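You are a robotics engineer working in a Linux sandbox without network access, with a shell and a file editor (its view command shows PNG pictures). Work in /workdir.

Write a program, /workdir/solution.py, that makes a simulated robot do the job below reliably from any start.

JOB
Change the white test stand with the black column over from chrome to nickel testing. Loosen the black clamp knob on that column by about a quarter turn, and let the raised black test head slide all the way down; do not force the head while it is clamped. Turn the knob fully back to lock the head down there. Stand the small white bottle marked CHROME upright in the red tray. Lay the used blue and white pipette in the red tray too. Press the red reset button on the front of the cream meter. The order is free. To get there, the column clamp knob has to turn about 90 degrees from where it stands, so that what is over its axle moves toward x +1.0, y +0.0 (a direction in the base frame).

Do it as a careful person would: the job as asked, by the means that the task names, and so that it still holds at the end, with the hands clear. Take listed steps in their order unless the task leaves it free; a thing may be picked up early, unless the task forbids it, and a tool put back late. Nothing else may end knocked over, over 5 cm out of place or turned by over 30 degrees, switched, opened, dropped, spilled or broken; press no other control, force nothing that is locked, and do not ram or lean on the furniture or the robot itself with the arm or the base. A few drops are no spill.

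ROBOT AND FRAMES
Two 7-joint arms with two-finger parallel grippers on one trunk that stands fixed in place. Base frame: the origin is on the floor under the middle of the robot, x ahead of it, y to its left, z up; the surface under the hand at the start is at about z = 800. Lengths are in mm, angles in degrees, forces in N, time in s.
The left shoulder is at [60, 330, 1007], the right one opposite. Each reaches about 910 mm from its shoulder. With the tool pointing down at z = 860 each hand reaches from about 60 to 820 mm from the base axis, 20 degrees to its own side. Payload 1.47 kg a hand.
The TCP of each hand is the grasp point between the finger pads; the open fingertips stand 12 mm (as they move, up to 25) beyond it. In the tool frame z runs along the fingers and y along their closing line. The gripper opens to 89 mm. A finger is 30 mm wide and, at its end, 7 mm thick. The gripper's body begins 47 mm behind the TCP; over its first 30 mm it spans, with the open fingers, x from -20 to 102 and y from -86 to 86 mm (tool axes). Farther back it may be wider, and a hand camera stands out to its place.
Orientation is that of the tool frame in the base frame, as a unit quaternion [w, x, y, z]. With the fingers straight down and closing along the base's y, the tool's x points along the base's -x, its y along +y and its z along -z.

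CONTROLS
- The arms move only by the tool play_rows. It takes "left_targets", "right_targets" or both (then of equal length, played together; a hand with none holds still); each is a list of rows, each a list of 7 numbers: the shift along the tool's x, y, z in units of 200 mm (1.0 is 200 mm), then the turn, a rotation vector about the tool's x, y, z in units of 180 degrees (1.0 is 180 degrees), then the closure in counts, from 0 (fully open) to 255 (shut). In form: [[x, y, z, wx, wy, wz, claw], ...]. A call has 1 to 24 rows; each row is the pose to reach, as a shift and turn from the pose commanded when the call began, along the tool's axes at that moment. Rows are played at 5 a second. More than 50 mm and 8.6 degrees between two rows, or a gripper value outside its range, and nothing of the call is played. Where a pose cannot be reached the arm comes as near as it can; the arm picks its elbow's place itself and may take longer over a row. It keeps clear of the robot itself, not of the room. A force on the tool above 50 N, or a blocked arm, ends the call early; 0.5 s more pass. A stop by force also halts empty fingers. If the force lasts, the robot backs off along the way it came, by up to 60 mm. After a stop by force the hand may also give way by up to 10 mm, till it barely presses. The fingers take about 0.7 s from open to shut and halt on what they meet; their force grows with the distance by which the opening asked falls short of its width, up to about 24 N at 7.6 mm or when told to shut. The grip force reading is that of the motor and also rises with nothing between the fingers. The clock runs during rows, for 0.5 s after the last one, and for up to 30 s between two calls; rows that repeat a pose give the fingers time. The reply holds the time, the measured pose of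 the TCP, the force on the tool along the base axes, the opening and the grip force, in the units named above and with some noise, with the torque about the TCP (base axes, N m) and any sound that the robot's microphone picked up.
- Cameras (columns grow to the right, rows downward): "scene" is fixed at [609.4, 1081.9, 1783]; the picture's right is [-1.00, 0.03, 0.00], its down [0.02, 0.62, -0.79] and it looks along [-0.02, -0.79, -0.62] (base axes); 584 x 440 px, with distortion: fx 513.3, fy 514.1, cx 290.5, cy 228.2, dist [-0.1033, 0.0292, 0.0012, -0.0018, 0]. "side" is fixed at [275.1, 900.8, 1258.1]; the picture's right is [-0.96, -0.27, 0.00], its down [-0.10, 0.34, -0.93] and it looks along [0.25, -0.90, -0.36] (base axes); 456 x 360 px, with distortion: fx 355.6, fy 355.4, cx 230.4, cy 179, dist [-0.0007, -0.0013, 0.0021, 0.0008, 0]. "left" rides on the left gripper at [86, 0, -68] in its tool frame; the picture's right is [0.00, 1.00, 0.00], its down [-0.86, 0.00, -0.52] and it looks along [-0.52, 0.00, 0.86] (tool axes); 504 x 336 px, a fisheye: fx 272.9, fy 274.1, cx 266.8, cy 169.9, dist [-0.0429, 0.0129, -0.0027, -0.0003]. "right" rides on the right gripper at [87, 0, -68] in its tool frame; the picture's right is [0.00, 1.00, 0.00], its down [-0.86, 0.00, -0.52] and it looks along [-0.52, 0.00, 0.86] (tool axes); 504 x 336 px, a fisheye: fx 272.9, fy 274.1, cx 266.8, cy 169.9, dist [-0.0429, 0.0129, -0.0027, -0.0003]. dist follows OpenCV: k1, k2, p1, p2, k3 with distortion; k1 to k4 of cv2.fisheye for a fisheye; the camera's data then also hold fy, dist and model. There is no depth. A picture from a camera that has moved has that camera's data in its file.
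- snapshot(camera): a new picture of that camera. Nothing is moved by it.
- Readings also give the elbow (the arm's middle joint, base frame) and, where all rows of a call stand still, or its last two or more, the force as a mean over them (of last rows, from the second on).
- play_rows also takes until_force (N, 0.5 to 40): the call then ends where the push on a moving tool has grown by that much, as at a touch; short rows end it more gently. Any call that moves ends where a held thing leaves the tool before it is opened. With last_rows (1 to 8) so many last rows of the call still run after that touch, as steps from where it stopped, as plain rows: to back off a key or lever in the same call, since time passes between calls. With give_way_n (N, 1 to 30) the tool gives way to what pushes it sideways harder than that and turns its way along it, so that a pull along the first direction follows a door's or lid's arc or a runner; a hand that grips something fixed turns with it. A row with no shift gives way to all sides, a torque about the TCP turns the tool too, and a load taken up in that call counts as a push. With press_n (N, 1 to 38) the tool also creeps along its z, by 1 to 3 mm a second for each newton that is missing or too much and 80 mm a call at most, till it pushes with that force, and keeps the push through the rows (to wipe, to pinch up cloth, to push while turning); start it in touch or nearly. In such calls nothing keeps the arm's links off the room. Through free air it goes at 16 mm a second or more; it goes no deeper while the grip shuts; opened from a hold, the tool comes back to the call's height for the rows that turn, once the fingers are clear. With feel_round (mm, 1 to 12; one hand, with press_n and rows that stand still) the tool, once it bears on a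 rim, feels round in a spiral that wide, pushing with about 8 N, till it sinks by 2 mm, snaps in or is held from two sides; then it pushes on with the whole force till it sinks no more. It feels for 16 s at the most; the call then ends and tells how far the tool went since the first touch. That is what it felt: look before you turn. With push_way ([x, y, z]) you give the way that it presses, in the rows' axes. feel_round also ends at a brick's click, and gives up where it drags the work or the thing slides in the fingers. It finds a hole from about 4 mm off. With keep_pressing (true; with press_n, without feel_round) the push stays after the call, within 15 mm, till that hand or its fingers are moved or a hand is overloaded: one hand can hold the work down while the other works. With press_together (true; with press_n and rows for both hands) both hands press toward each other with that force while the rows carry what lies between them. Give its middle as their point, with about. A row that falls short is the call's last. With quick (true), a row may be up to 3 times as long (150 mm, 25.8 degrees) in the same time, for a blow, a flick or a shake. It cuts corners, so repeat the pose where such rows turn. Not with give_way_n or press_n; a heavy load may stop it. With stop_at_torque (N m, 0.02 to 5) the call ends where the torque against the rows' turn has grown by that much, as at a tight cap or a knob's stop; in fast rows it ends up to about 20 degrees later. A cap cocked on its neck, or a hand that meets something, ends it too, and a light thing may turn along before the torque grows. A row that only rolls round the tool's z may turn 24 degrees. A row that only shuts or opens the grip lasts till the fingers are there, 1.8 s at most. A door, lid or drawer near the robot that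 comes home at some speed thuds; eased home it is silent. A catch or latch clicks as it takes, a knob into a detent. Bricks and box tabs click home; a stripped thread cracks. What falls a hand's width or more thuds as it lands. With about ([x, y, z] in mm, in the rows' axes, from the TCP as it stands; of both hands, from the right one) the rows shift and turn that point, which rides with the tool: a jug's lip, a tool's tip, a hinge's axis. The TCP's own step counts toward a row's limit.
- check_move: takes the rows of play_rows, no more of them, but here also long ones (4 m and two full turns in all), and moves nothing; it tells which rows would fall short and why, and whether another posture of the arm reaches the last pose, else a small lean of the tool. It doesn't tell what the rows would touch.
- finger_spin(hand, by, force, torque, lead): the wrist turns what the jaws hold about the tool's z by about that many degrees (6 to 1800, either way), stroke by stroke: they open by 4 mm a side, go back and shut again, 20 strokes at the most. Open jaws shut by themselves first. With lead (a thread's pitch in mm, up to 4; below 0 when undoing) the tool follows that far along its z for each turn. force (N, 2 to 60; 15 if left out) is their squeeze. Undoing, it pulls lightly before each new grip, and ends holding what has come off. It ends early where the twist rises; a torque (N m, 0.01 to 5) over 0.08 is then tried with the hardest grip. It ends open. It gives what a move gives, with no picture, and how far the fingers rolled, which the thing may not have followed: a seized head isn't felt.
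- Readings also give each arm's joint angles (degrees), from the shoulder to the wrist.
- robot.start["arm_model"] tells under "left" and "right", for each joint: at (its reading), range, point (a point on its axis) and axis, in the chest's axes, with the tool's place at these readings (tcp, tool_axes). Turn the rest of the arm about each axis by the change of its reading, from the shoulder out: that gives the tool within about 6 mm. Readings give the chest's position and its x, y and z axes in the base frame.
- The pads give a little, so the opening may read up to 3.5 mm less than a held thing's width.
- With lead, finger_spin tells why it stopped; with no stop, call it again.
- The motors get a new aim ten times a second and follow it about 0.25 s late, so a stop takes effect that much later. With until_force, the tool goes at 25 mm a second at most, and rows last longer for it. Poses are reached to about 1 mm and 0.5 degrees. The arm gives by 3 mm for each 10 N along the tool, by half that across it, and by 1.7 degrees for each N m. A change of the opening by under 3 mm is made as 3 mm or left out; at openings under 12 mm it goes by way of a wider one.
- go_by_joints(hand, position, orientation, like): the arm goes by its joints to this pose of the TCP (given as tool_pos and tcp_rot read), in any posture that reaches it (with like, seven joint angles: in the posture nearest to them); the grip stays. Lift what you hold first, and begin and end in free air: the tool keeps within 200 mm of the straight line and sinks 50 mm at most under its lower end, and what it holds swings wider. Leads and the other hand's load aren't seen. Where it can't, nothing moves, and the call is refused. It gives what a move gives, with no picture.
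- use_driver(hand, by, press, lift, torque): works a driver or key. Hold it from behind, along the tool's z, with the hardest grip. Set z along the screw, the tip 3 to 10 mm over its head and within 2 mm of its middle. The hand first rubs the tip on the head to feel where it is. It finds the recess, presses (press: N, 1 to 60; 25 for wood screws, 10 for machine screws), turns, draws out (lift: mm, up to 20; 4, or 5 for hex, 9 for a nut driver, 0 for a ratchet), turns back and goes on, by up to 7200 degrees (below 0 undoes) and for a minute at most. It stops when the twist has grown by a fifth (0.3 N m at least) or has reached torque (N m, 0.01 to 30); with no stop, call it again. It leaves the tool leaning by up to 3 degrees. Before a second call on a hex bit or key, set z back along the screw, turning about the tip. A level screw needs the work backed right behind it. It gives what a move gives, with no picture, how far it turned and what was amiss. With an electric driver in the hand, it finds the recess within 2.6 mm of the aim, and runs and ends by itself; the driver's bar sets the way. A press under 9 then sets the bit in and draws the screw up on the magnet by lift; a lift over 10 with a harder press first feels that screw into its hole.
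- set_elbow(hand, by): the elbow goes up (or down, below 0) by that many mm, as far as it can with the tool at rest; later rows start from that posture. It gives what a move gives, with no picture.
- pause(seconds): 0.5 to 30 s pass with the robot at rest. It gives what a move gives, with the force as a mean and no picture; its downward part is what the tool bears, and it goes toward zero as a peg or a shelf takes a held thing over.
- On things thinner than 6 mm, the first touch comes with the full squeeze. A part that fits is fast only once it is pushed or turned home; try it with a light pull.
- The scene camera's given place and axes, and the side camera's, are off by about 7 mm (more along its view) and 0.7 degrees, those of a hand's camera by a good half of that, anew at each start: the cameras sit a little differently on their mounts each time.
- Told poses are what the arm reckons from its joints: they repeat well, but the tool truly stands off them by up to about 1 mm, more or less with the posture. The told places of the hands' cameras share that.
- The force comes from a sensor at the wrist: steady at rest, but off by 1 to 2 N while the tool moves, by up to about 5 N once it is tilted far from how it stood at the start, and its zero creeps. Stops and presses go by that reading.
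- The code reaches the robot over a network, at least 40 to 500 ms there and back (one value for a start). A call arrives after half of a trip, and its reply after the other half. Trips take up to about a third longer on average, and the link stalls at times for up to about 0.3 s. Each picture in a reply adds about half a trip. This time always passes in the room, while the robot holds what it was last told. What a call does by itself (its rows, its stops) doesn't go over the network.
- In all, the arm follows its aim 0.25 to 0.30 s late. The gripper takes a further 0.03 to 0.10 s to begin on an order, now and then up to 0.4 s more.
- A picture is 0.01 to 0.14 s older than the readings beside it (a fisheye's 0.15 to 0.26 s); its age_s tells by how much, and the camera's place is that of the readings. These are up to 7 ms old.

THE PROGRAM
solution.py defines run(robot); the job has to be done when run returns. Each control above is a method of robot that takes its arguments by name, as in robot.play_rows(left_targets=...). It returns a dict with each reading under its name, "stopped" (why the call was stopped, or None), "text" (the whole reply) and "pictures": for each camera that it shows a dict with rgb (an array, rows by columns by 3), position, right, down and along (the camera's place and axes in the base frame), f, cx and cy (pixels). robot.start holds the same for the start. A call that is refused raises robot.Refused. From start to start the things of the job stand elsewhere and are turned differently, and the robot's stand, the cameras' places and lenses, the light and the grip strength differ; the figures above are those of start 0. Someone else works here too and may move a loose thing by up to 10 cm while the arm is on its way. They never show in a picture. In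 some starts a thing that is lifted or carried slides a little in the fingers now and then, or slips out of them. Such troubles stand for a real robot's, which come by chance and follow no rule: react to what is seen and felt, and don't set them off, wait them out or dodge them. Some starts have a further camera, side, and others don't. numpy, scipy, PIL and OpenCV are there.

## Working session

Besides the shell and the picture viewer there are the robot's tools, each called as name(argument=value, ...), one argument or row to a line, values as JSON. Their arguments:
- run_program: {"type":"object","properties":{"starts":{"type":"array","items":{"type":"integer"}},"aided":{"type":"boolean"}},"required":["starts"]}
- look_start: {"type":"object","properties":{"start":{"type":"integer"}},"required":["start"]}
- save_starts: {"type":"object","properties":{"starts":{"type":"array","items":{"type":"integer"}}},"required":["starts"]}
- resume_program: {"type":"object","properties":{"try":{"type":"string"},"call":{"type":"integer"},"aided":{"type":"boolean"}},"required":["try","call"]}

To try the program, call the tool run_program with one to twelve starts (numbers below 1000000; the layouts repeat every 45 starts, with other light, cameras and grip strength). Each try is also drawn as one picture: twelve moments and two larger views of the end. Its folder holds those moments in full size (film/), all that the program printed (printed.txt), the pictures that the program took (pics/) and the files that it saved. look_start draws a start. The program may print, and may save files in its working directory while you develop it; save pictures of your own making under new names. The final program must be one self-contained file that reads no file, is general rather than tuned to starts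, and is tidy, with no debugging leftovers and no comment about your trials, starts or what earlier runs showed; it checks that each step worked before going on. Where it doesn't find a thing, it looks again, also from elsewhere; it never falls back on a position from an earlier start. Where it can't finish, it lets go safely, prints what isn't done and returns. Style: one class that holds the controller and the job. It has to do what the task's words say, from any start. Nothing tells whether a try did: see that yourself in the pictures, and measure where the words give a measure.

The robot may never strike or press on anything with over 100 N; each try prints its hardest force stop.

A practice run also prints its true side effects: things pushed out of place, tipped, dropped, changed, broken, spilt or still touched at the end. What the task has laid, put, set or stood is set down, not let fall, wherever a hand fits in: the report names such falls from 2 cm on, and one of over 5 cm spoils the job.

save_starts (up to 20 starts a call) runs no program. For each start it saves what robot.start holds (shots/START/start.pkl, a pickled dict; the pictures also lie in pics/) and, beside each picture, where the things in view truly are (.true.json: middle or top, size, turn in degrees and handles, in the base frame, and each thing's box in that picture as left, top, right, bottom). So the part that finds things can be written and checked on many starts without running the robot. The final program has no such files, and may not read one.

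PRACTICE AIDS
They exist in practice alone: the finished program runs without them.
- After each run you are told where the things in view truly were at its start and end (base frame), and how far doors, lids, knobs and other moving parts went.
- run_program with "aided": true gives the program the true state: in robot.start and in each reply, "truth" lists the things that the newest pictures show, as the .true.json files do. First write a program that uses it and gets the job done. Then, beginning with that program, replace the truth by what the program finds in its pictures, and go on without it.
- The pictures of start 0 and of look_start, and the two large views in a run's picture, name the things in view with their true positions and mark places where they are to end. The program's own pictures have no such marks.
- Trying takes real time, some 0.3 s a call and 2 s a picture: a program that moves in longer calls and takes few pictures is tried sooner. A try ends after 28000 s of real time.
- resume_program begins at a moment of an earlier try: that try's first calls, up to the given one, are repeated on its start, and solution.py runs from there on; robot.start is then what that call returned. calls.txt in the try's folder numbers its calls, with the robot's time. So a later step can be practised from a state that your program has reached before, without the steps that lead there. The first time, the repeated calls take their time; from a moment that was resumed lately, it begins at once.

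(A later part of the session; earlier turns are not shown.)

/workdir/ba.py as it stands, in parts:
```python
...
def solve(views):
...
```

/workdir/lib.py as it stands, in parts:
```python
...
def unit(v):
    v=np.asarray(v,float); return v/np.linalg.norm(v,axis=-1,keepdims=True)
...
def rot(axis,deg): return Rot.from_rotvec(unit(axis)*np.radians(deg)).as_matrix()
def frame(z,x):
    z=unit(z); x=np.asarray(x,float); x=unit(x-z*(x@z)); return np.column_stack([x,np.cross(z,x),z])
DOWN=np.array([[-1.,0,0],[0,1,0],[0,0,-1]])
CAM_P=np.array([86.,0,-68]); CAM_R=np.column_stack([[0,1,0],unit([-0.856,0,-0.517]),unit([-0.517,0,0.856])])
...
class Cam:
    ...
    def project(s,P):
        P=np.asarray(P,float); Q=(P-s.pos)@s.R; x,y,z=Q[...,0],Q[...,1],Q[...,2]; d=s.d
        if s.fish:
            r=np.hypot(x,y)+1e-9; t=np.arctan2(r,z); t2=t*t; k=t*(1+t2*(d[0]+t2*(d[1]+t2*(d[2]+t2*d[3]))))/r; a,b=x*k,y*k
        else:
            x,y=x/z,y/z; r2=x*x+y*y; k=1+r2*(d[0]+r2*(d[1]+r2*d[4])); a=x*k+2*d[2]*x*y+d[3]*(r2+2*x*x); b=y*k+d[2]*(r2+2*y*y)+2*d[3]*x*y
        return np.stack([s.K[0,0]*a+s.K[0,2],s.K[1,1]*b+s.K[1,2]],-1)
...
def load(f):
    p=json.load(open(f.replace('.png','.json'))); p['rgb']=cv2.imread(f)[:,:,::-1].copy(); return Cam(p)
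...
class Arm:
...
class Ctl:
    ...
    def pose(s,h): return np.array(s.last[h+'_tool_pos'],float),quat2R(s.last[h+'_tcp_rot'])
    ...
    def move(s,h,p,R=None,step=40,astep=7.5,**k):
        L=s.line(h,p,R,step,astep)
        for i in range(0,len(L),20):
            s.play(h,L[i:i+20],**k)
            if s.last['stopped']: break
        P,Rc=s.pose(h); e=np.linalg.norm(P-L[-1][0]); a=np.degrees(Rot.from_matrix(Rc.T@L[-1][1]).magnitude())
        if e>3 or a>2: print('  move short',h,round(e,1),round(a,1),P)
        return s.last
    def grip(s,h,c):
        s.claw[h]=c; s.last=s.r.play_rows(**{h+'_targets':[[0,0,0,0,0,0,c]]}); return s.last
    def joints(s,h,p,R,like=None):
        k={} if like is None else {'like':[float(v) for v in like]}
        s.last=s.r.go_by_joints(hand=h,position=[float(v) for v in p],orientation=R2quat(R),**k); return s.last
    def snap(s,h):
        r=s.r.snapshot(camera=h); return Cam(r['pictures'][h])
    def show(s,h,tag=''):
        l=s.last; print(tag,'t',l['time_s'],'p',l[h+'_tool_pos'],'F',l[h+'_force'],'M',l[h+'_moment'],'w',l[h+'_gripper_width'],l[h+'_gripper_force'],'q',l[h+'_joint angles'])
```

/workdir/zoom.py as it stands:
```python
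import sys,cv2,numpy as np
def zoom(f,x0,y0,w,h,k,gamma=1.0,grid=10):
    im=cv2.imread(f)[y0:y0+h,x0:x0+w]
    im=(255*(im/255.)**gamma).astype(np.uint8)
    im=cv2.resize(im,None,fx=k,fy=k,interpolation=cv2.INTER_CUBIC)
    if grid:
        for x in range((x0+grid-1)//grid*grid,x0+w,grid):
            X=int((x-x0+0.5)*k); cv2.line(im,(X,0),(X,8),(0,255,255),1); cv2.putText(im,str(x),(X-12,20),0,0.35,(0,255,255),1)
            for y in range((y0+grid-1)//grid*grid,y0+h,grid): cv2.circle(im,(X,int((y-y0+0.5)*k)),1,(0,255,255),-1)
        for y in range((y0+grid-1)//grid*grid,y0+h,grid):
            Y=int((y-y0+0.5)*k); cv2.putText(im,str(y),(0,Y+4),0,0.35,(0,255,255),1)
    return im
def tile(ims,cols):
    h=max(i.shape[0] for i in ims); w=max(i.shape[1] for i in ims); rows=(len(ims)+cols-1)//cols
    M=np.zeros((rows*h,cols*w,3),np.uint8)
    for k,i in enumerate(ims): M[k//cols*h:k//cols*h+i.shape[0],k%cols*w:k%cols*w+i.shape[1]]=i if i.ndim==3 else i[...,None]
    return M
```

View /workdir/v/a.png

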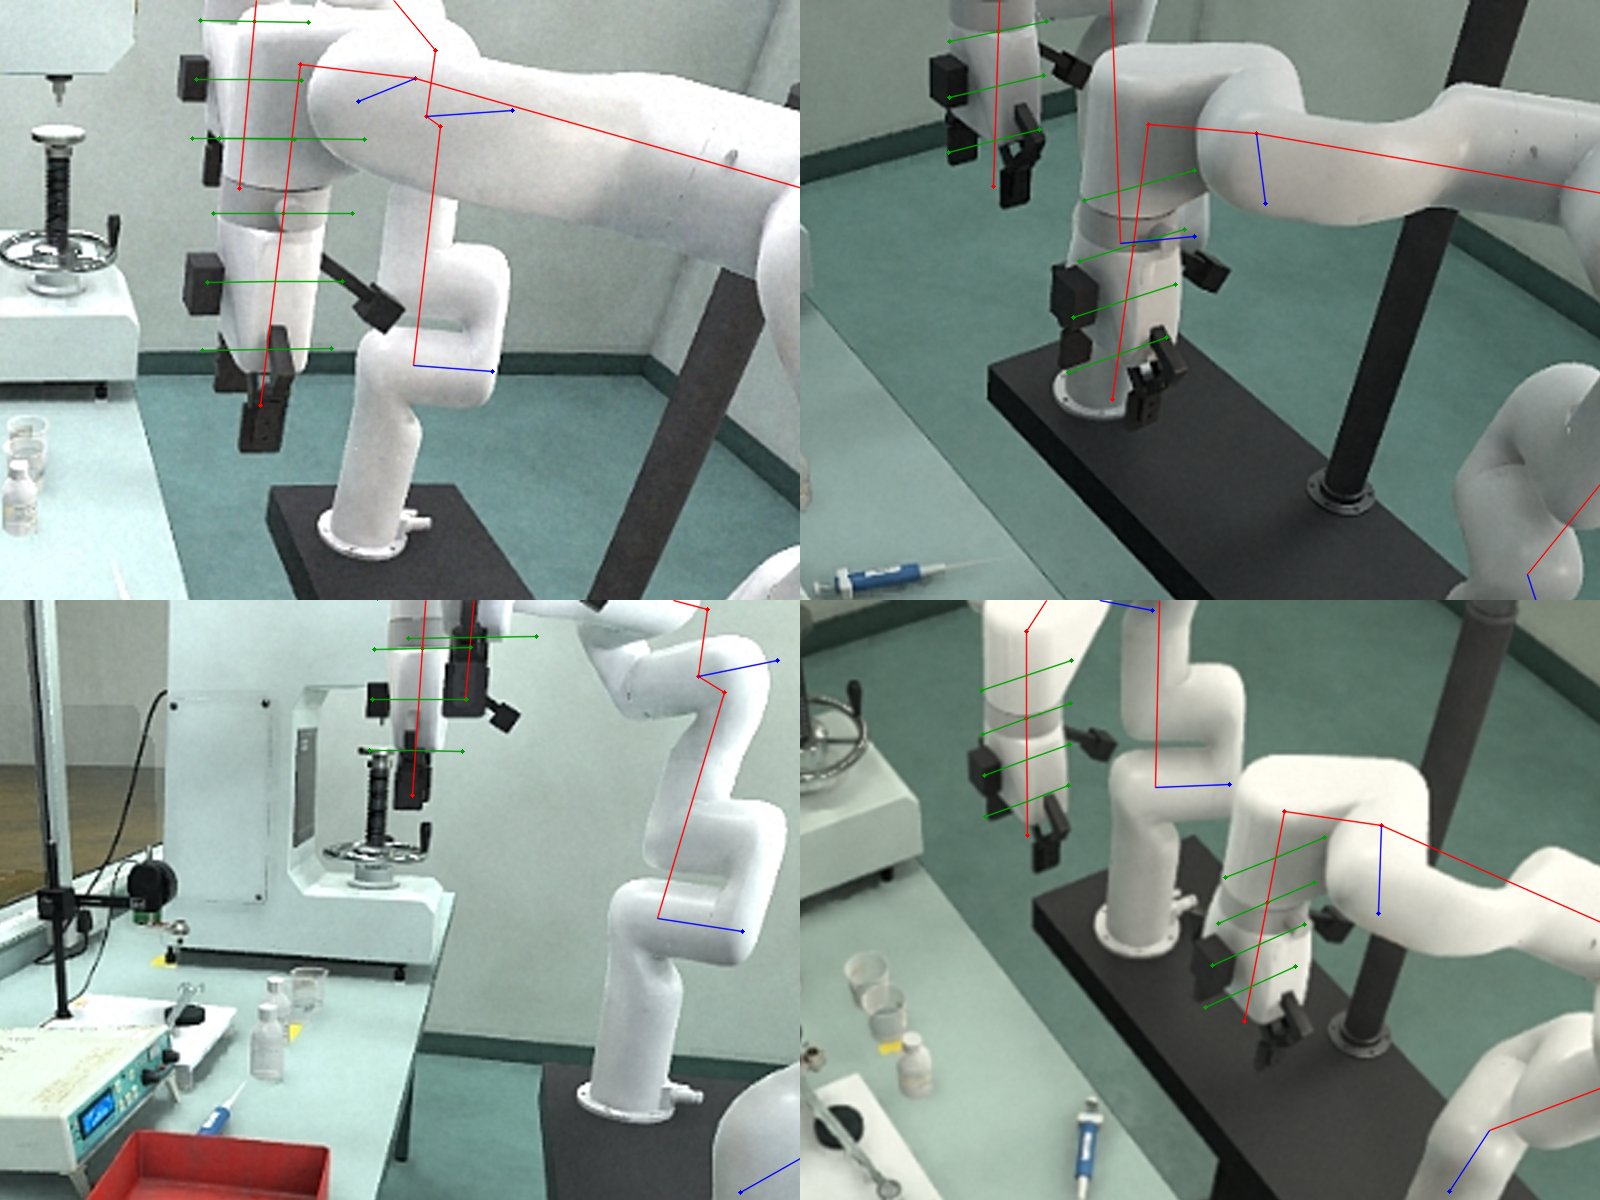

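```bash
cd /workdir; cat > env.py <<'E'
from lib import *
def truth(s):
    T={}
    for c in ['scene','right','left','side']:
        try: t=json.load(open(f'shots/{s%45}/pics/000_{c}.true.json'))
        except: continue
        for th in t['things']: T.setdefault(th['name'],th)
    return T
def shift(s): return np.array(truth(s)['column clamp knob']['centre'])-[851,-174,1007]
E
python3 - <<'E'
from env import *
from zoom import tile
B=[((395,-875,800),(900,-625,950)),((600,-860,950),(900,-640,1500)),((410,-860,1280),(900,-640,1550)),((385,-840,990),(565,-660,1060)),((368,-1200,760),(1040,1200,800)),((612,-320,800),(875,-80,838)),((624,-62,800),(880,224,903))]
ims=[]
for s,cn in ((2,'scene'),(7,'scene'),(0,'side'),(5,'scene')):
    st=pickle.load(open(f'shots/{s}/start.pkl','rb')); c=Cam(st['pictures'][cn]); k=1.5; d=shift(s)
    im=cv2.resize(c.rgb[:,:,::-1].copy(),None,fx=k,fy=k,interpolation=cv2.INTER_CUBIC)
    for lo,hi in B:
        V=np.array([[ (lo,hi)[i>>a&1][a] for a in range(3)] for i in range(8)])+d
        for i in range(8):
            for a in range(3):
                if not i>>a&1:
                    pts=np.linspace(V[i],V[i|1<<a],40); ok=((pts-c.pos)@c.R[:,2])>0.7*np.linalg.norm(pts-c.pos,axis=1)
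                    if ok.sum()>1: cv2.polylines(im,[((c.project(pts[ok])+.5)*k).astype(np.int32)],False,(0,0,255),1,cv2.LINE_AA)
    ims.append(im)
cv2.imwrite('v/a.png',tile(ims,2))
E
```

```text
(no output)
```

View /workdir/v/a.png

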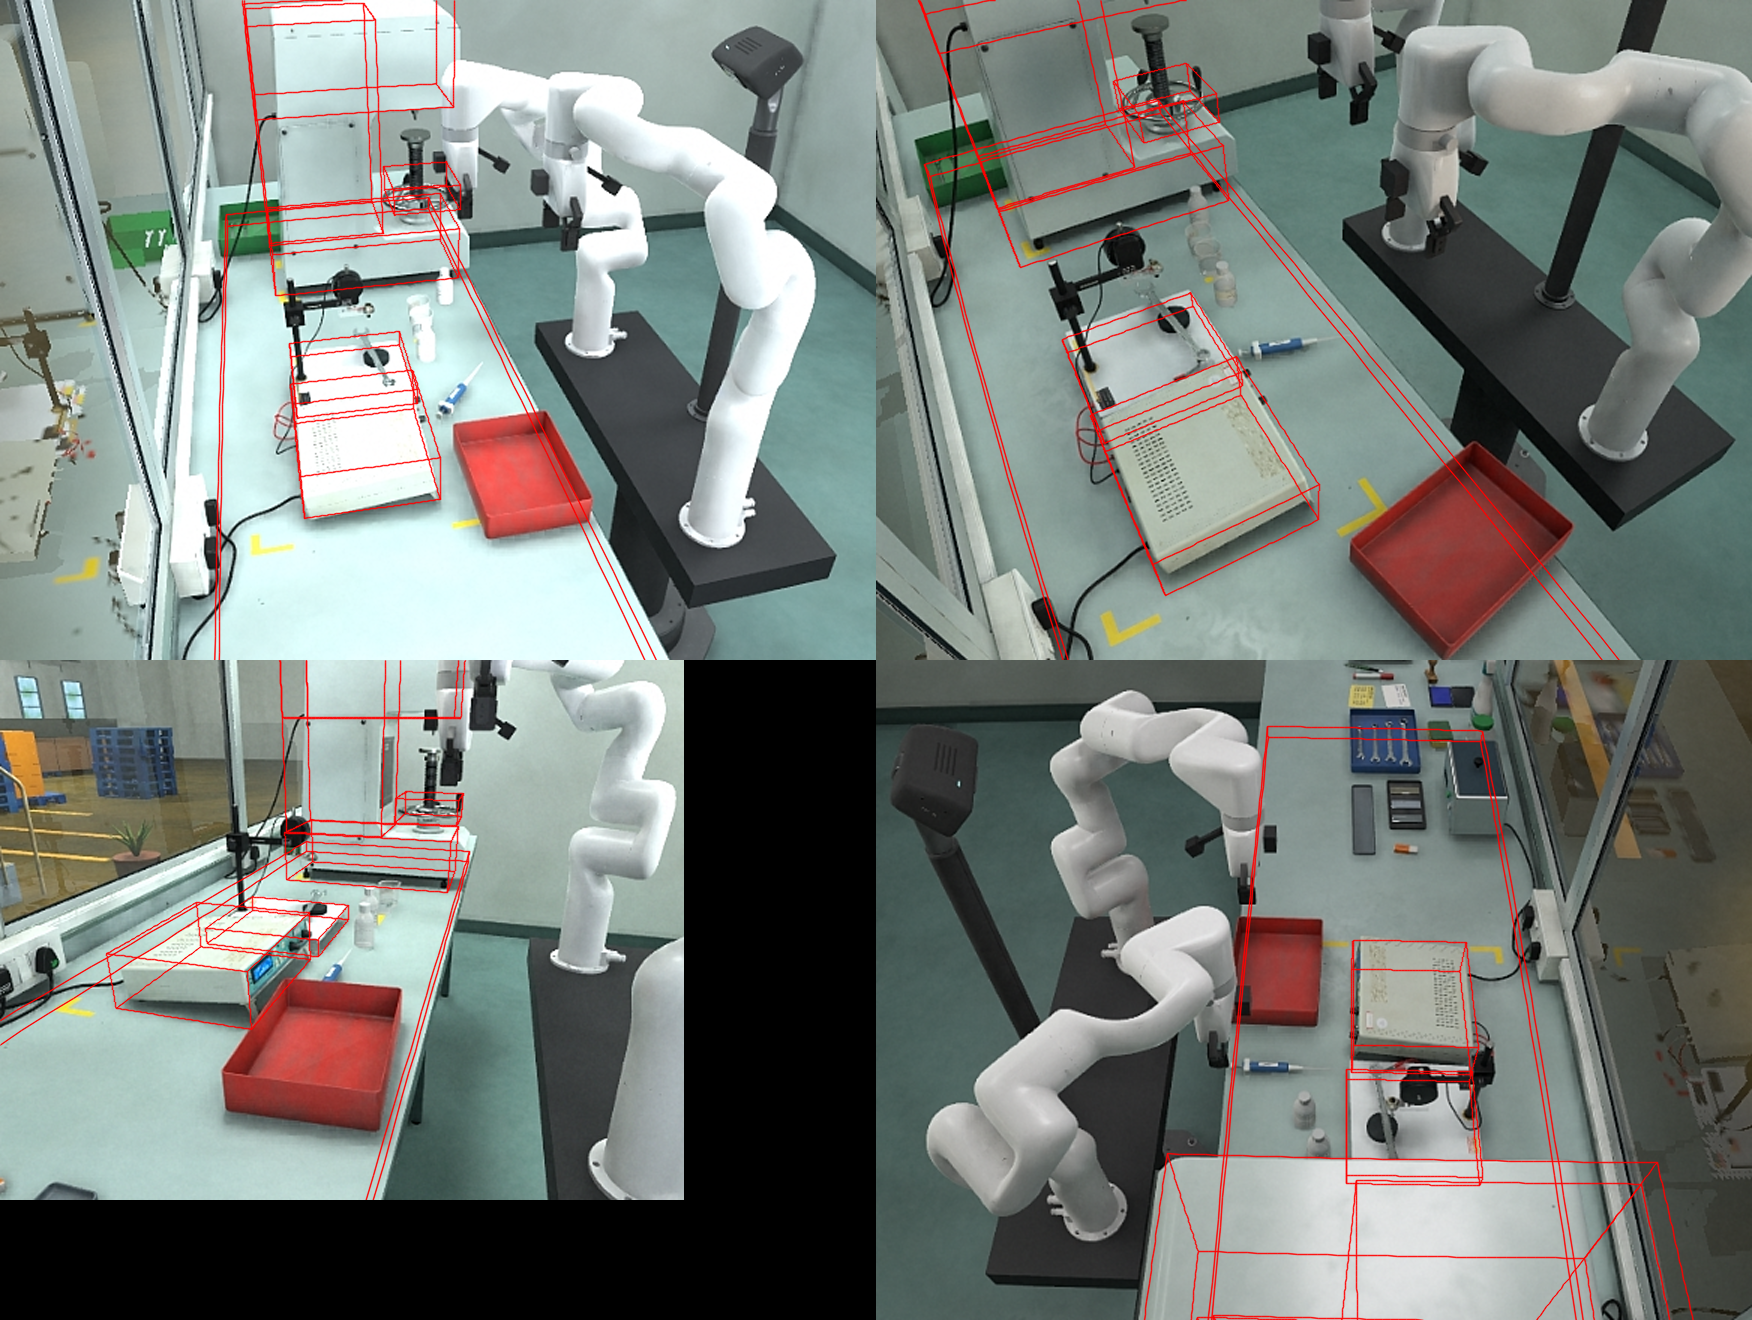

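```bash
cd /workdir; cat > plan.py <<'E'
from env import *
def rodr(a,t):
    x,y,z=a; c,s=np.cos(t),np.sin(t); C=1-c
    return np.array([[c+x*x*C,x*y*C-z*s,x*z*C+y*s],[y*x*C+z*s,c+y*y*C,y*z*C-x*s],[z*x*C-y*s,z*y*C+x*s,c+z*z*C]])
def logR(R):
    v=np.array([R[2,1]-R[1,2],R[0,2]-R[2,0],R[1,0]-R[0,1]])/2; s=np.linalg.norm(v); c=(np.trace(R)-1)/2
    return v if s<1e-9 else v/s*np.arctan2(s,c)
def fk(s,q):
    R=np.eye(3); t=np.zeros(3); pts=np.empty((7,3)); axs=np.empty((7,3)); d=np.radians(np.asarray(q)-s.at)
    for i in range(7):
        p=R@s.pt[i]+t; a=R@s.ax[i]; pts[i]=p; axs[i]=a; Q=rodr(a,d[i]); R=Q@R; t=Q@(t-p)+p
    return R@s.tcp+t,R@s.R0,pts,axs
def ik(s,p,R,q0,n=40):
    q=np.array(q0,float)
    for it in range(n):
        P,Rc,pts,axs=fk(s,q); e=np.r_[p-P,200*logR(R@Rc.T)]
        if np.linalg.norm(e)<0.3: break
        J=np.r_[np.cross(axs,P-pts).T,200*axs.T]
        dq=np.degrees(J.T@np.linalg.solve(J@J.T+100*np.eye(6),e)); dq*=min(1,12/np.abs(dq).max())
        q=np.clip(q+dq,s.range[:,0]+2,s.range[:,1]-2); q[3]=max(q[3],20)
    return q,float(np.linalg.norm(e))
def spheres(A,q,w=40):
    P,R,pt,ax=fk(A,q)
    T=np.array([[0,w/2+25,-45,20],[0,-w/2-25,-45,20],[0,30,-72,28],[0,-30,-72,28],[0,22,-110,38],[0,-22,-110,38],[0,0,-150,40],[0,0,-195,42],[0,0,-247,45],[-42,8,-102,27],[-42,-8,-102,27],[88,0,-70,24],[60,0,-100,12]])
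    S=[np.c_[P+T[:,:3]@R.T,T[:,3]]]
    W=pt[5]; f=ax[4]*np.sign(ax[4]@(W-pt[3])); a=ax[5]
    S.append([[*(W-t*f+o*a),r] for t,o,r in ((0,0,46),(0,58,44),(60,60,42),(120,45,42),(180,5,46),(260,0,50),(340,0,55))])
    S.append([[*pt[3],75]])
    return np.vstack(S)
def boxdist(S,lo,hi):
    return np.linalg.norm(np.maximum(0,np.maximum(lo-S[:,:3],S[:,:3]-hi)),axis=1)-S[:,3]
def boxes(d,drop):
    B={'plate':((612,-320,800),(875,-80,838)),'spanner':((660,-350,800),(715,-90,865)),'meter1':((622,-62,800),(700,224,904)),'meter2':((700,-62,800),(790,224,894)),'meter3':((790,-62,800),(880,224,882)),'mknobs':((610,-46,850),(630,44,880)),
       'column':((844,-211,836),(858,-197,1093)),'arm':((718,-230,997-drop),(860,-222,1019-drop)),'motor':((693,-287,992-drop),(763,-228,1062-drop)),'pin':((718,-260,1060-drop),(732,-248,1087-drop)),'cell':((665,-270,945-drop),(750,-238,980-drop)),
       'nickel':((530,-302,800),(574,-258,897)),'beak':((510,-470,800),(566,-358,865)),'bench':((340,-1500,700),(1100,1500,800)),'machine':((355,-870,800),(900,-640,1560))}
    return {k:(np.array(a)+d,np.array(b)+d) for k,(a,b) in B.items()}
def clear(A,q,B,w=40):
    S=spheres(A,q,w); r=[(boxdist(S,*b).min(),k,int(boxdist(S,*b).argmin())) for k,b in B.items()]; return min(r)
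def kframe(th,lam):
    th,lam=np.radians([th,lam]); u=np.array([np.cos(th),0,-np.sin(th)]); y=np.array([0,1.,0])
    return frame(np.cos(lam)*u-np.sin(lam)*y,np.sin(lam)*u+np.cos(lam)*y)
GRIP=np.array([-8,0,12.])
def kpose(K,th,lam):
    R=kframe(th,lam); return K-R@GRIP,R
if __name__=='__main__':
    st=pickle.load(open('shots/0/start.pkl','rb')); A=Arm(st,'right'); rng=np.random.default_rng(0)
    for d in ([0,100,0],[0,0,0],[-100,0,0],[-100,100,0]):
      d=np.array(d); K=np.array([851,-173,1007.])+d
      for lam in (10,20):
        res=[]
        for tr in range(60):
            q0=rng.uniform([-60,-40,-100,40,-170,10,-170],[100,60,100,120,170,120,170])
            q,e=ik(A,*kpose(K,35,lam),q0,80)
            if e>0.5: continue
            out=[]; qq=q.copy()
            for drop in (0,90):
                B=boxes(d,drop); Kd=K-[0,0,drop]
                if drop:
                    for z in (30,60,90): qq,e=ik(A,*kpose(K-[0,0,z],35,lam),qq)
                r=[]
                for sg in (-1,1):
                    q1=qq.copy(); th=35; why=''
                    while True:
                        q2,e=ik(A,*kpose(Kd,th+5*sg,lam),q1); c=clear(A,q2,B)
                        if e>0.5 or c[0]<8 or np.abs(q2-q1).max()>25 or q2[3]<28: why='reach' if e>0.5 or q2[3]<28 else (c[1]+str(c[2]) if c[0]<8 else 'fast'); break
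                        q1=q2; th+=5*sg
                    r+= [th,why]
                out.append(r)
            res.append((min(out[1][2],out[0][2])-out[1][0],out,q))
        res.sort(key=lambda r:-r[0]); print(d,lam)
        for r in res[:3]: print('  ',r[1],r[2].round())
E
time python3 plan.py
```

```text
[  0 100   0] 10
   [[-20, 'spanner8', 45, 'reach'], [10, 'meter211', 50, 'reach']] [ 37.  50. -25.  61. -30.  29. -35.]
   [[-20, 'spanner8', 45, 'reach'], [10, 'meter211', 50, 'reach']] [ 18.  49.  10.  58. -64.  40. -24.]
   [[-20, 'spanner8', 45, 'reach'], [10, 'meter211', 50, 'reach']] [  9.  52.  30.  57. -80.  47. -21.]
[  0 100   0] 20
   [[-10, 'meter18', 40, 'reach'], [10, 'meter18', 40, 'reach']] [ 29.  57.  -3.  44. -54.  51. -26.]
   [[-10, 'meter18', 40, 'reach'], [10, 'meter18', 45, 'reach']] [ 37.  59. -25.  46. -33.  45. -32.]
   [[-10, 'meter18', 40, 'reach'], [10, 'meter18', 40, 'reach']] [ 29.  57.  -4.  44. -53.  51. -27.]
[0 0 0] 10
   [[-20, 'spanner8', 55, 'reach'], [10, 'meter211', 60, 'reach']] [ 15.  40.  -1.  74. -58.  25. -25.]
   [[-20, 'spanner8', 55, 'reach'], [10, 'meter211', 60, 'reach']] [-15.  50.  51.  72. -95.  47. -19.]
   [[-20, 'spanner8', 55, 'reach'], [10, 'meter211', 60, 'reach']] [ -18.   53.   58.   72. -100.   51.  -20.]
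[0 0 0] 20
   [[-10, 'meter18', 50, 'reach'], [10, 'meter18', 55, 'reach']] [ 36.  46. -30.  69. -37.  30. -31.]
   [[-10, 'meter18', 50, 'reach'], [10, 'meter18', 55, 'reach']] [ 23.  44.  -7.  67. -57.  37. -22.]
   [[-10, 'meter18', 50, 'reach'], [10, 'meter18', 55, 'reach']] [  5.  46.  24.  66. -80.  49. -18.]
[-100    0    0] 10
   [[-20, 'spanner8', 75, 'reach'], [10, 'meter211', 65, 'column9']] [ 40.  23. -28. 102. -62.  16. -13.]
   [[-20, 'spanner8', 75, 'reach'], [10, 'meter211', 65, 'column9']] [-31.  35.  62. 100. -98.  47.  -5.]
   [[-10, 'reach', 75, 'reach'], [10, 'meter211', 65, 'column9']] [ 51.  25. -42. 103. -51.  12. -18.]
[-100    0    0] 20
   [[-10, 'meter18', 75, 'reach'], [10, 'meter18', 70, 'column9']] [ -25.   40.   65.   95. -101.   65.   -5.]
   [[-10, 'meter18', 75, 'reach'], [10, 'meter18', 70, 'column9']] [ -3.  27.  31.  95. -85.  48.  -4.]
   [[-10, 'meter18', 75, 'reach'], [10, 'meter18', 70, 'column9']] [  5.  25.  21.  95. -81.  45.  -4.]
[-100  100    0] 10
   [[-20, 'spanner8', 70, 'reach'], [10, 'meter211', 65, 'column9']] [ -5.  35.  45.  89. -90.  50.  -4.]
   [[-10, 'reach', 70, 'reach'], [10, 'plate14', 65, 'column9']] [-109.  -42.  121.   95.   -9.   16.  -41.]
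   [[-10, 'reach', 70, 'reach'], [10, 'meter211', 65, 'column9']] [-110.  -41.  123.   95.  -13.   16.  -39.]
[-100  100    0] 20
   [[-10, 'meter18', 65, 'reach'], [10, 'meter18', 70, 'reach']] [ 50.  35. -26.  84. -52.  40. -13.]
   [[-10, 'meter18', 65, 'reach'], [10, 'meter18', 70, 'reach']] [ 55.  36. -34.  84. -46.  37. -16.]
   [[-10, 'meter18', 65, 'reach'], [10, 'meter18', 70, 'reach']] [ 69.  45. -55.  86. -23.  30. -28.]
real	0m21.759s
user	0m21.815s
sys	0m0.072s
```

```bash
cd /workdir; cat > kn.py <<'E'
def kframe(th,lam=10):
    th,lam=np.radians([th,lam]); u=np.array([np.cos(th),0,-np.sin(th)]); y=np.array([0,1.,0])
    return frame(np.cos(lam)*u-np.sin(lam)*y,np.sin(lam)*u+np.cos(lam)*y)
GRIP=np.array([-7,0,11.])
def kpose(K,th,back=0,side=0):
    R=kframe(th); return K-R@(GRIP+[0,0,back])+[0,side,0],R
def state(c,tag):
    r=c.r.snapshot(camera='scene'); T=r['truth']; T=T['things'] if isinstance(T,dict) else T; T={t['name']:t for t in T}; l=c.last
    g=lambda n: T[n]['now'] if n in T else None
    print(tag,'t',l['time_s'],'knob',g('column clamp knob'),'head',g('test head'),'p',l['right_tool_pos'],'F',l['right_force'],'M',l['right_moment'],'w',l['right_gripper_width'],l['right_gripper_force'],l['stopped'] or '',[x for x in l['text'].split('\n') if 'sound' in x or 'hear' in x] or '')
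    return T
def turn(c,deg,step=3,**k):
    a=kframe(0).T@[0,1,0]; n=int(np.ceil(abs(deg)/step))
    rows=[[0,0,0,*map(float,a*deg*i/n/180),c.claw['right']] for i in range(1,n+1)]
    c.last=c.r.play_rows(right_targets=rows+[rows[-1]]*2,about=[float(v) for v in GRIP],**k)
def shift(c,d,step=5,**k):
    R=c.pose('right')[1]; d=R.T@np.array(d,float); n=int(np.ceil(np.linalg.norm(d)/step))
    rows=[[*map(float,d*i/n/200),0,0,0,c.claw['right']] for i in range(1,n+1)]
    c.last=c.r.play_rows(right_targets=rows+[rows[-1]]*2,**k)
def still(c,n=3): c.last=c.r.play_rows(right_targets=[[0,0,0,0,0,0,c.claw['right']]]*n)
E
cat > e3.py <<'E'
def run(robot):
    c=Ctl(robot); h='right'
    c.move('left',[300,400,1200],DOWN)
    K=np.array([851.,-173,1007])
    p,R=kpose(K,35,150); c.joints(h,p+[0,0,60],R,like=[20,20,0,100,-60,25,-25]); c.show(h)
    c.grip(h,140)
    c.move(h,*kpose(K,-5,70)); c.show(h); c.snap(h)
    c.move(h,*kpose(K,-5,25),step=10); still(c); c.snap(h)
    c.move(h,*kpose(K,-5),step=5); still(c); c.move(h,*kpose(K,-5)); still(c); c.snap(h); state(c,'at')
    c.grip(h,255); still(c); state(c,'shut'); c.snap(h)
    for i in range(5):
        turn(c,11); state(c,'turn')
    c.grip(h,140); still(c); state(c,'open'); still(c,10); state(c,'open')
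    c.move(h,*kpose(K,5),step=5,astep=5); still(c); state(c,'back')
    c.grip(h,255); still(c); state(c,'shut')
    for i in range(4):
        turn(c,9); state(c,'turn')
    shift(c,[0,0,-5],step=1); state(c,'down')
    c.grip(h,140); still(c); state(c,'open'); still(c,10); state(c,'open')
E
cat lib.py kn.py e3.py > solution.py
```

```text
(no output)
```

run_program(
  starts=[0],
  aided=true,
)

```text
start 0: the program ran to its end; ended at 70 s after 54 calls; force stops 0; side effects: stand clamp knob is still touched; picture: runs/006_start0/film.png
truly, at the start (base frame, mm): column clamp knob middle [851.0, -174.0, 1007.0], turned to 0.0 degrees (shut 0.0, open 180.0); test head middle [770.0, -237.0, 1019.0], slid to 90.0 (shut 0.0, open 100.0); chrome electrolyte bottle middle [533.0, -157.0, 847.0], turned 48.0 degrees; reject tray top [485.0, 281.0, 804.0], turned 95.0 degrees; pipette middle [550.0, -11.0, 810.0], turned 89.0 degrees; bottle cap middle [533.0, -157.0, 888.0], turned 48.0 degrees; bottle cap middle [552.0, -280.0, 888.0], turned -123.0 degrees; nickel electrolyte bottle middle [552.0, -280.0, 847.0], turned -123.0 degrees; balance knob middle [624.0, -33.0, 865.0], turned to 0.0 degrees (shut -120.0, open 120.0); test cell middle [713.0, -254.0, 971.0], slid to -2.0 (shut -2.0, open 4.0); end point knob middle [625.0, 31.0, 863.0], turned to 0.0 degrees (shut -60.0, open 60.0); right tilt foot middle [627.0, -43.0, 819.0], turned to -0.0 degrees (shut 0.0, open 95.0)
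truly, at the end (base frame, mm): column clamp knob middle [851.0, -174.0, 990.0], turned to 98.5 degrees (shut 0.0, open 180.0); test head middle [770.0, -237.0, 1002.0], slid to 72.9 (shut 0.0, open 100.0); chrome electrolyte bottle middle [533.0, -157.0, 847.0], turned 48.0 degrees; reject tray top [485.0, 281.0, 804.0], turned 95.0 degrees; pipette middle [550.0, -11.0, 810.0], turned 89.0 degrees; stirrer lead middle [851.0, -163.0, 871.0]; test cell middle [713.0, -254.0, 954.0], slid to -2.0 (shut -2.0, open 4.0); test stand middle [741.0, -197.0, 944.0], turned -90.0 degrees; clip lead middle [839.0, -71.0, 823.0]; cell lead middle [905.0, -63.0, 826.0]; spanner middle [682.0, -229.0, 856.0], turned -82.0 degrees; rubber pad middle [675.0, -238.0, 845.0], turned -90.0 degrees; balance knob middle [624.0, -33.0, 865.0], turned to 0.0 degrees (shut -120.0, open 120.0); thickness meter middle [752.0, 78.0, 849.0], turned -92.0 degrees; right tilt foot middle [627.0, -43.0, 819.0], turned to -0.0 degrees (shut 0.0, open 95.0); end point knob middle [625.0, 31.0, 863.0], turned to 0.0 degrees (shut -60.0, open 60.0)
truly, parts that move: column clamp knob turns from 0 (shut) to 180 (open) degrees: 0 at the start, 0 to 98.5 on the way, 98.5 at the end; test head slides from 0 (shut) to 100 (open) mm: 90 at the start, 72.7 to 90.2 on the way, 72.9 at the end; balance knob turns from -120 (shut) to 120 (open) degrees: 0 at the start, 0 to 0 on the way, 0 at the end; test cell slides from -2 (shut) to 4 (open) mm: -2 at the start, -2 to -2 on the way, -2 at the end; end point knob turns from -60 (shut) to 60 (open) degrees: 0 at the start, 0 to 0 on the way, 0 at the end; right tilt foot turns from 0 (shut) to 95 (open) degrees: -0 at the start, -0 to -0 on the way, -0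 at the end
 t 6.4 p [722.0, -138.2, 1157.2] F [0.3, -0.1, 0.9] M [0.03, 0.13, -0.02] w 88.9 0.1 q [24.4, 12.0, -3.2, 92.8, -50.4, 35.7, -31.6]
 t 9.9 p [772.8, -150.8, 1002.0] F [0.6, -0.1, 1.4] M [0.03, 0.19, -0.02] w 40.0 0.0 q [32.9, 31.8, -12.6, 102.3, -138.1, 53.2, 67.7]
at t 19.9 knob 0.0 head 90.0 p [841.7, -164.8, 1005.9] F [1.5, 0.1, 0.2] M [0.01, 0.03, -0.07] w 40.0 0.1  
shut t 23.7 knob 0.6 head 90.0 p [841.7, -164.7, 1006.3] F [1.6, 0.4, 2.0] M [0.02, 0.06, -0.07] w 23.1 24.1  
turn t 26.6 knob 11.7 head 90.0 p [841.6, -164.8, 1008.0] F [1.4, -0.1, 1.9] M [-0.06, 0.15, 0.0] w 23.1 23.6  
turn t 29.0 knob 23.2 head 90.0 p [842.2, -164.5, 1009.8] F [1.0, 0.2, 2.2] M [-0.16, 0.13, 0.02] w 23.1 24.5  
turn t 31.5 knob 34.0 head 89.9 p [842.9, -164.8, 1011.4] F [0.7, -0.1, 1.5] M [-0.03, 0.18, -0.02] w 23.1 23.9  
turn t 33.9 knob 44.9 head 89.9 p [843.7, -164.8, 1013.0] F [0.8, -0.2, 1.2] M [0.01, 0.21, 0.01] w 23.1 24.1  
turn t 36.4 knob 56.3 head 89.9 p [845.0, -164.9, 1014.2] F [0.1, 0.0, 0.4] M [-0.11, 0.15, 0.12] w 23.1 23.8  
open t 39.4 knob 56.3 head 89.8 p [845.0, -165.0, 1014.3] F [0.3, 0.1, 0.6] M [0.01, 0.1, -0.02] w 40.5 0.0  
open t 42.7 knob 56.3 head 89.8 p [845.0, -164.9, 1014.3] F [0.3, 0.2, 0.6] M [0.0, 0.1, -0.03] w 40.5 0.0  
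back t 47.3 knob 56.3 head 89.8 p [841.3, -163.7, 1007.7] F [0.6, 0.2, 0.5] M [0.01, 0.1, -0.06] w 40.5 0.1  
shut t 50.6 knob 56.3 head 89.4 p [841.5, -163.6, 1007.3] F [0.5, 0.2, 0.7] M [0.03, 0.13, -0.05] w 22.9 24.0  
turn t 53.7 knob 64.8 head 89.6 p [841.5, -163.8, 1008.8] F [0.4, 0.4, 0.4] M [-0.01, 0.25, -0.07] w 22.9 23.7  
turn t 55.9 knob 73.1 head 89.8 p [842.1, -163.8, 1010.5] F [0.1, 0.3, -4.1] M [-0.09, 0.21, -0.02] w 22.9 23.3  
turn t 58.2 knob 81.6 head 90.2 p [843.0, -163.8, 1012.5] F [-0.1, 0.2, -3.2] M [0.0, 0.24, -0.03] w 22.9 23.9  
turn t 60.5 knob 89.8 head 90.0 p [843.6, -164.0, 1013.6] F [-1.0, 0.5, -3.6] M [-0.03, 0.21, 0.0] w 22.9 23.9  
down t 63.3 knob 89.8 head 85.1 p [843.7, -163.9, 1008.4] F [-0.4, 1.4, -4.0] M [-0.08, 0.16, -0.1] w 22.9 23.7  
open t 66.5 knob 98.3 head 72.8 p [843.8, -164.2, 1008.0] F [-0.8, -0.4, -3.6] M [0.03, 0.18, -0.08] w 40.7 2.0  
open t 69.7 knob 98.5 head 72.9 p [843.8, -164.2, 1008.1] F [-0.8, -0.7, -3.5] M [0.03, 0.18, -0.08] w 40.7 1.5
```

```bash
cd /workdir; cat > e3.py <<'E'
def run(robot):
    c=Ctl(robot); h='right'
    c.move('left',[300,400,1200],DOWN)
    K=np.array([851.,-173,1007])
    p,R=kpose(K,35,150); c.joints(h,p+[0,0,60],R,like=[20,20,0,100,-60,25,-25])
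    c.grip(h,140)
    c.move(h,*kpose(K,0,70))
    c.move(h,*kpose(K,0),step=10); still(c)
    c.grip(h,255); turn(c,45); state(c,'turn')
    c.grip(h,140)
    c.move(h,*kpose(K,0),step=5,astep=5); still(c)
    c.grip(h,255); turn(c,45); state(c,'turn')
    shift(c,[0,0,-80],step=5,until_force=8); still(c); state(c,'down')
    for i in range(7):
        shift(c,[0,0,-2],step=1); state(c,'down')
        if c.last['right_force'][2]>8: break
    shift(c,[0,0,1],step=1); state(c,'up')
    turn(c,-35); state(c,'turn')
    K=K-[0,0,90]
    c.grip(h,140); still(c); state(c,'open');c.snap(h)
    c.move(h,*kpose(K,45),step=5,astep=5); still(c)
    c.grip(h,255); turn(c,-35); state(c,'turn')
    c.grip(h,140)
    c.move(h,*kpose(K,45),step=5,astep=5); still(c)
    c.grip(h,255); state(c,'shut')
    turn(c,-33,step=1.5,stop_at_torque=0.25); state(c,'turn'); print(np.degrees(np.arcsin(-c.pose(h)[1][2,2]/np.cos(np.radians(10))))); still(c); state(c,'still')
    turn(c,-3,step=1.5); state(c,'turn')
    turn(c,-3,step=1.5); state(c,'turn')
    c.grip(h,140); still(c); state(c,'open')
    c.move(h,*kpose(K,30,60,10),step=10); c.snap(h)
    c.move(h,*kpose(K,35,150,10),step=10); c.snap(h)
E
cat lib.py kn.py e3.py > solution.py
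```

```text
(no output)
```

run_program(
  starts=[0],
  aided=true,
)

```text
start 0: the program ran to its end; ended at 101 s after 65 calls; force stops 0; side effects: none; picture: runs/007_start0/film.png
truly, at the start (base frame, mm): column clamp knob middle [851.0, -174.0, 1007.0], turned to 0.0 degrees (shut 0.0, open 180.0); test head middle [770.0, -237.0, 1019.0], slid to 90.0 (shut 0.0, open 100.0); chrome electrolyte bottle middle [533.0, -157.0, 847.0], turned 48.0 degrees; reject tray top [485.0, 281.0, 804.0], turned 95.0 degrees; pipette middle [550.0, -11.0, 810.0], turned 89.0 degrees; bottle cap middle [533.0, -157.0, 888.0], turned 48.0 degrees; bottle cap middle [552.0, -280.0, 888.0], turned -123.0 degrees; nickel electrolyte bottle middle [552.0, -280.0, 847.0], turned -123.0 degrees; balance knob middle [624.0, -33.0, 865.0], turned to 0.0 degrees (shut -120.0, open 120.0); test cell middle [713.0, -254.0, 971.0], slid to -2.0 (shut -2.0, open 4.0); end point knob middle [625.0, 31.0, 863.0], turned to 0.0 degrees (shut -60.0, open 60.0); right tilt foot middle [627.0, -43.0, 819.0], turned to -0.0 degrees (shut 0.0, open 95.0)
truly, at the end (base frame, mm): column clamp knob middle [852.0, -175.0, 916.0], turned to 0.0 degrees (shut 0.0, open 180.0); test head middle [770.0, -237.0, 928.0], slid to -1.3 (shut 0.0, open 100.0); chrome electrolyte bottle middle [533.0, -157.0, 847.0], turned 48.0 degrees; reject tray top [485.0, 281.0, 804.0], turned 95.0 degrees; pipette middle [550.0, -11.0, 810.0], turned 89.0 degrees; clip lever middle [710.0, -103.0, 842.0], turned to -0.0 degrees (shut 0.0, open 26.0); crocodile clip middle [700.0, -96.0, 842.0], turned -157.0 degrees; test cell middle [714.0, -254.0, 883.0], slid to 1.3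 (shut -2.0, open 4.0); test stand middle [742.0, -197.0, 944.0], turned -90.0 degrees; spanner middle [683.0, -229.0, 856.0], turned -82.0 degrees; balance knob middle [624.0, -33.0, 865.0], turned to 0.0 degrees (shut -120.0, open 120.0); rubber pad middle [676.0, -238.0, 845.0], turned -90.0 degrees; stirrer lead middle [866.0, -168.0, 842.0]; clip lead middle [839.0, -71.0, 823.0]; right tilt foot middle [627.0, -43.0, 819.0], turned to -0.0 degrees (shut 0.0, open 95.0); end point knob middle [625.0, 31.0, 863.0], turned to 0.0 degrees (shut -60.0, open 60.0)
truly, parts that move: column clamp knob turns from 0 (shut) to 180 (open) degrees: 0 at the start, 0 to 89.6 on the way, 0 at the end; test head slides from 0 (shut) to 100 (open) mm: 90 at the start, -1.4 to 90 on the way, -1.3 at the end; balance knob turns from -120 (shut) to 120 (open) degrees: 0 at the start, 0 to 0 on the way, 0 at the end; test cell slides from -2 (shut) to 4 (open) mm: -2 at the start, -2 to 1.4 on the way, 1.3 at the end; end point knob turns from -60 (shut) to 60 (open) degrees: 0 at the start, 0 to 0 on the way, 0 at the end; right tilt foot turns from 0 (shut) to 95 (open) degrees: -0 at the start, -0 to -0 on the way, -0 at the end; clip lever turns from 0 (shut) to 26 (open) degrees: -0 at the start, -0 to -0 on the way, -0 at the end
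turn t 19.2 knob 44.5 head 90.0 p [844.2, -164.0, 1013.9] F [2.0, -0.6, 3.7] M [-0.09, 0.1, 0.08] w 23.1 23.8  
turn t 31.6 knob 89.6 head 89.9 p [844.1, -163.9, 1014.1] F [-0.1, 2.7, -3.2] M [0.04, 0.2, 0.06] w 22.4 23.7  
down t 37.9 knob 89.5 head 10.6 p [844.2, -163.9, 934.7] F [-0.2, 3.2, -3.1] M [-0.02, 0.15, -0.04] w 22.4 23.4  
down t 40.1 knob 89.5 head 8.7 p [844.1, -163.9, 932.9] F [-0.1, 3.1, -3.1] M [0.01, 0.17, -0.04] w 22.4 23.9  
down t 42.1 knob 89.5 head 6.8 p [844.2, -163.7, 930.8] F [-0.4, 3.1, -3.0] M [-0.01, 0.15, -0.05] w 22.4 24.0  
down t 44.2 knob 89.5 head 4.6 p [844.1, -164.0, 928.8] F [-0.3, 2.9, -3.0] M [0.01, 0.15, -0.02] w 22.4 23.9  
down t 46.3 knob 89.5 head 2.2 p [844.1, -164.2, 926.3] F [-0.3, 3.0, -3.0] M [0.0, 0.12, -0.02] w 22.4 24.2  
down t 48.4 knob 89.5 head 2.0 p [844.1, -164.2, 926.1] F [-1.0, 2.8, -1.2] M [-0.02, 0.15, -0.02] w 22.4 24.2  
down t 50.5 knob 89.4 head 1.1 p [844.1, -164.1, 925.4] F [-1.6, 2.7, -0.2] M [-0.01, 0.13, -0.02] w 22.4 23.8  
down t 52.5 knob 89.3 head -0.5 p [844.2, -163.8, 923.6] F [-1.8, 2.9, 0.1] M [-0.03, 0.11, -0.06] w 22.4 23.8  
up t 54.4 knob 89.4 head -0.5 p [844.2, -163.8, 923.5] F [-1.7, 3.0, -0.4] M [-0.04, 0.09, -0.04] w 22.4 24.0  
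turn t 58.4 knob 55.1 head -1.2 p [841.9, -163.9, 917.7] F [1.0, 3.4, -0.1] M [0.01, 0.16, 0.01] w 22.4 24.0  
open t 62.5 knob 55.0 head -1.4 p [841.7, -165.5, 916.0] F [0.8, 0.3, 0.9] M [0.01, 0.17, -0.09] w 40.0 0.2  
turn t 71.9 knob 22.6 head -1.3 p [841.1, -164.0, 917.8] F [-2.1, -0.8, 0.9] M [0.13, 0.2, -0.08] w 22.9 24.1  
shut t 79.2 knob 22.7 head -1.3 p [844.0, -164.3, 923.4] F [1.1, 0.3, 1.0] M [0.0, 0.14, -0.06] w 23.1 23.8  
turn t 84.8 knob 0.3 head -1.3 p [840.7, -164.2, 918.7] F [0.5, 0.0, 0.8] M [0.06, 0.2, -0.09] w 22.4 24.2 stopped in row 21 (right hand): the torque grew by the amount asked; the commanded pose is now the measured one 
15.163284911192735
still t 86.7 knob 0.3 head -1.3 p [840.7, -164.2, 918.7] F [0.9, -0.3, 1.0] M [0.1, 0.18, 0.07] w 22.4 23.7  
turn t 88.7 knob -0.0 head -1.3 p [840.4, -164.2, 918.2] F [1.4, 0.7, 1.5] M [0.03, 0.4, 0.0] w 22.9 23.9  
turn t 90.8 knob -0.0 head -1.3 p [840.8, -164.3, 917.4] F [2.3, 0.1, 1.6] M [0.06, 0.45, 0.01] w 22.9 23.2  
open t 94.1 knob 0.0 head -1.3 p [840.8, -164.3, 917.3] F [0.9, 0.0, 1.0] M [0.03, 0.2, -0.04] w 40.0 0.1
```

```bash
cd /workdir; cat > e4.py <<'E'
def T(c):
    r=c.r.snapshot(camera='right'); T=r['truth']; T=T['things'] if isinstance(T,dict) else T; return {t['name']:t for t in T}
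def run(robot):
    c=Ctl(robot); h='right'
    c.move('left',[300,450,1200],DOWN)
    B=np.array([437.,-163,847]); N=np.array([452.,-280,847])
    for tgt,yaws in ((B,(0,-45,-90,-135,-180,-225,-270,-315)),):
        for yaw in yaws:
            R=rot([0,0,1],yaw)@rot([0,1,0],-12)@DOWN
            cam=tgt+rot([0,0,1],yaw)@[-105,0,70]
            if yaw==0: c.move(h,cam-R@CAM_P+[0,0,80],R)
            p=cam-R@CAM_P; p[2]=max(p[2],930)
            c.move(h,p,R); still(c,2); c.snap(h)
    c.move(h,[400,-170,1050])
    c.joints(h,[400,-200,1100],DOWN,like=robot.start['right_joint angles'])
    for yaw in (-10,-30):
        R=rot([0,0,1],yaw)@rot([0,1,0],-40)@DOWN; cam=N+rot([0,0,1],yaw)@[-135,0,45]
        c.move(h,cam-R@CAM_P+[0,0,40],R); c.move(h,cam-R@CAM_P,R); still(c,2); c.snap(h); c.show(h)
    c.move(h,[400,-200,1050],DOWN)
    b=np.array([522.,-9,864]); n=unit([0.99,-0.03,-0.13])
    R=rot([0,1,0],-32)@DOWN; tip=np.array([-14,0,21.5])
    c.move(h,b-60*n-R@tip+[0,0,80],R); c.move(h,b-60*n-R@tip+[0,0,20],R); still(c,2); print(T(c).get('reset button'))
    c.grip(h,255); c.move(h,b-12*n-R@tip+[0,1.5,0],R,step=10); still(c); c.show(h); c.snap(h)
    for i in range(12):
        shift(c,n*(8 if i==0 else 1),step=1); c.show(h); print(T(c).get('reset button',{}).get('now'),[x for x in c.last['text'].split('\n') if not x.startswith(('left','right','chest','time'))])
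        if c.last['right_force'][0]<-7: break
    shift(c,-n*30); c.grip(h,0); c.move(h,b-60*n-R@tip+[0,0,20],R); still(c,2); c.snap(h)
E
sed -i "s/    def show(s,h,tag=''):/    def show(s,h,tag='',q=False):/; s/,'q',l\[h+'_joint angles'\])/,l[h+'_joint angles'] if q else '')/" lib.py
cat lib.py kn.py e4.py > solution.py
```

```text
(no output)
```

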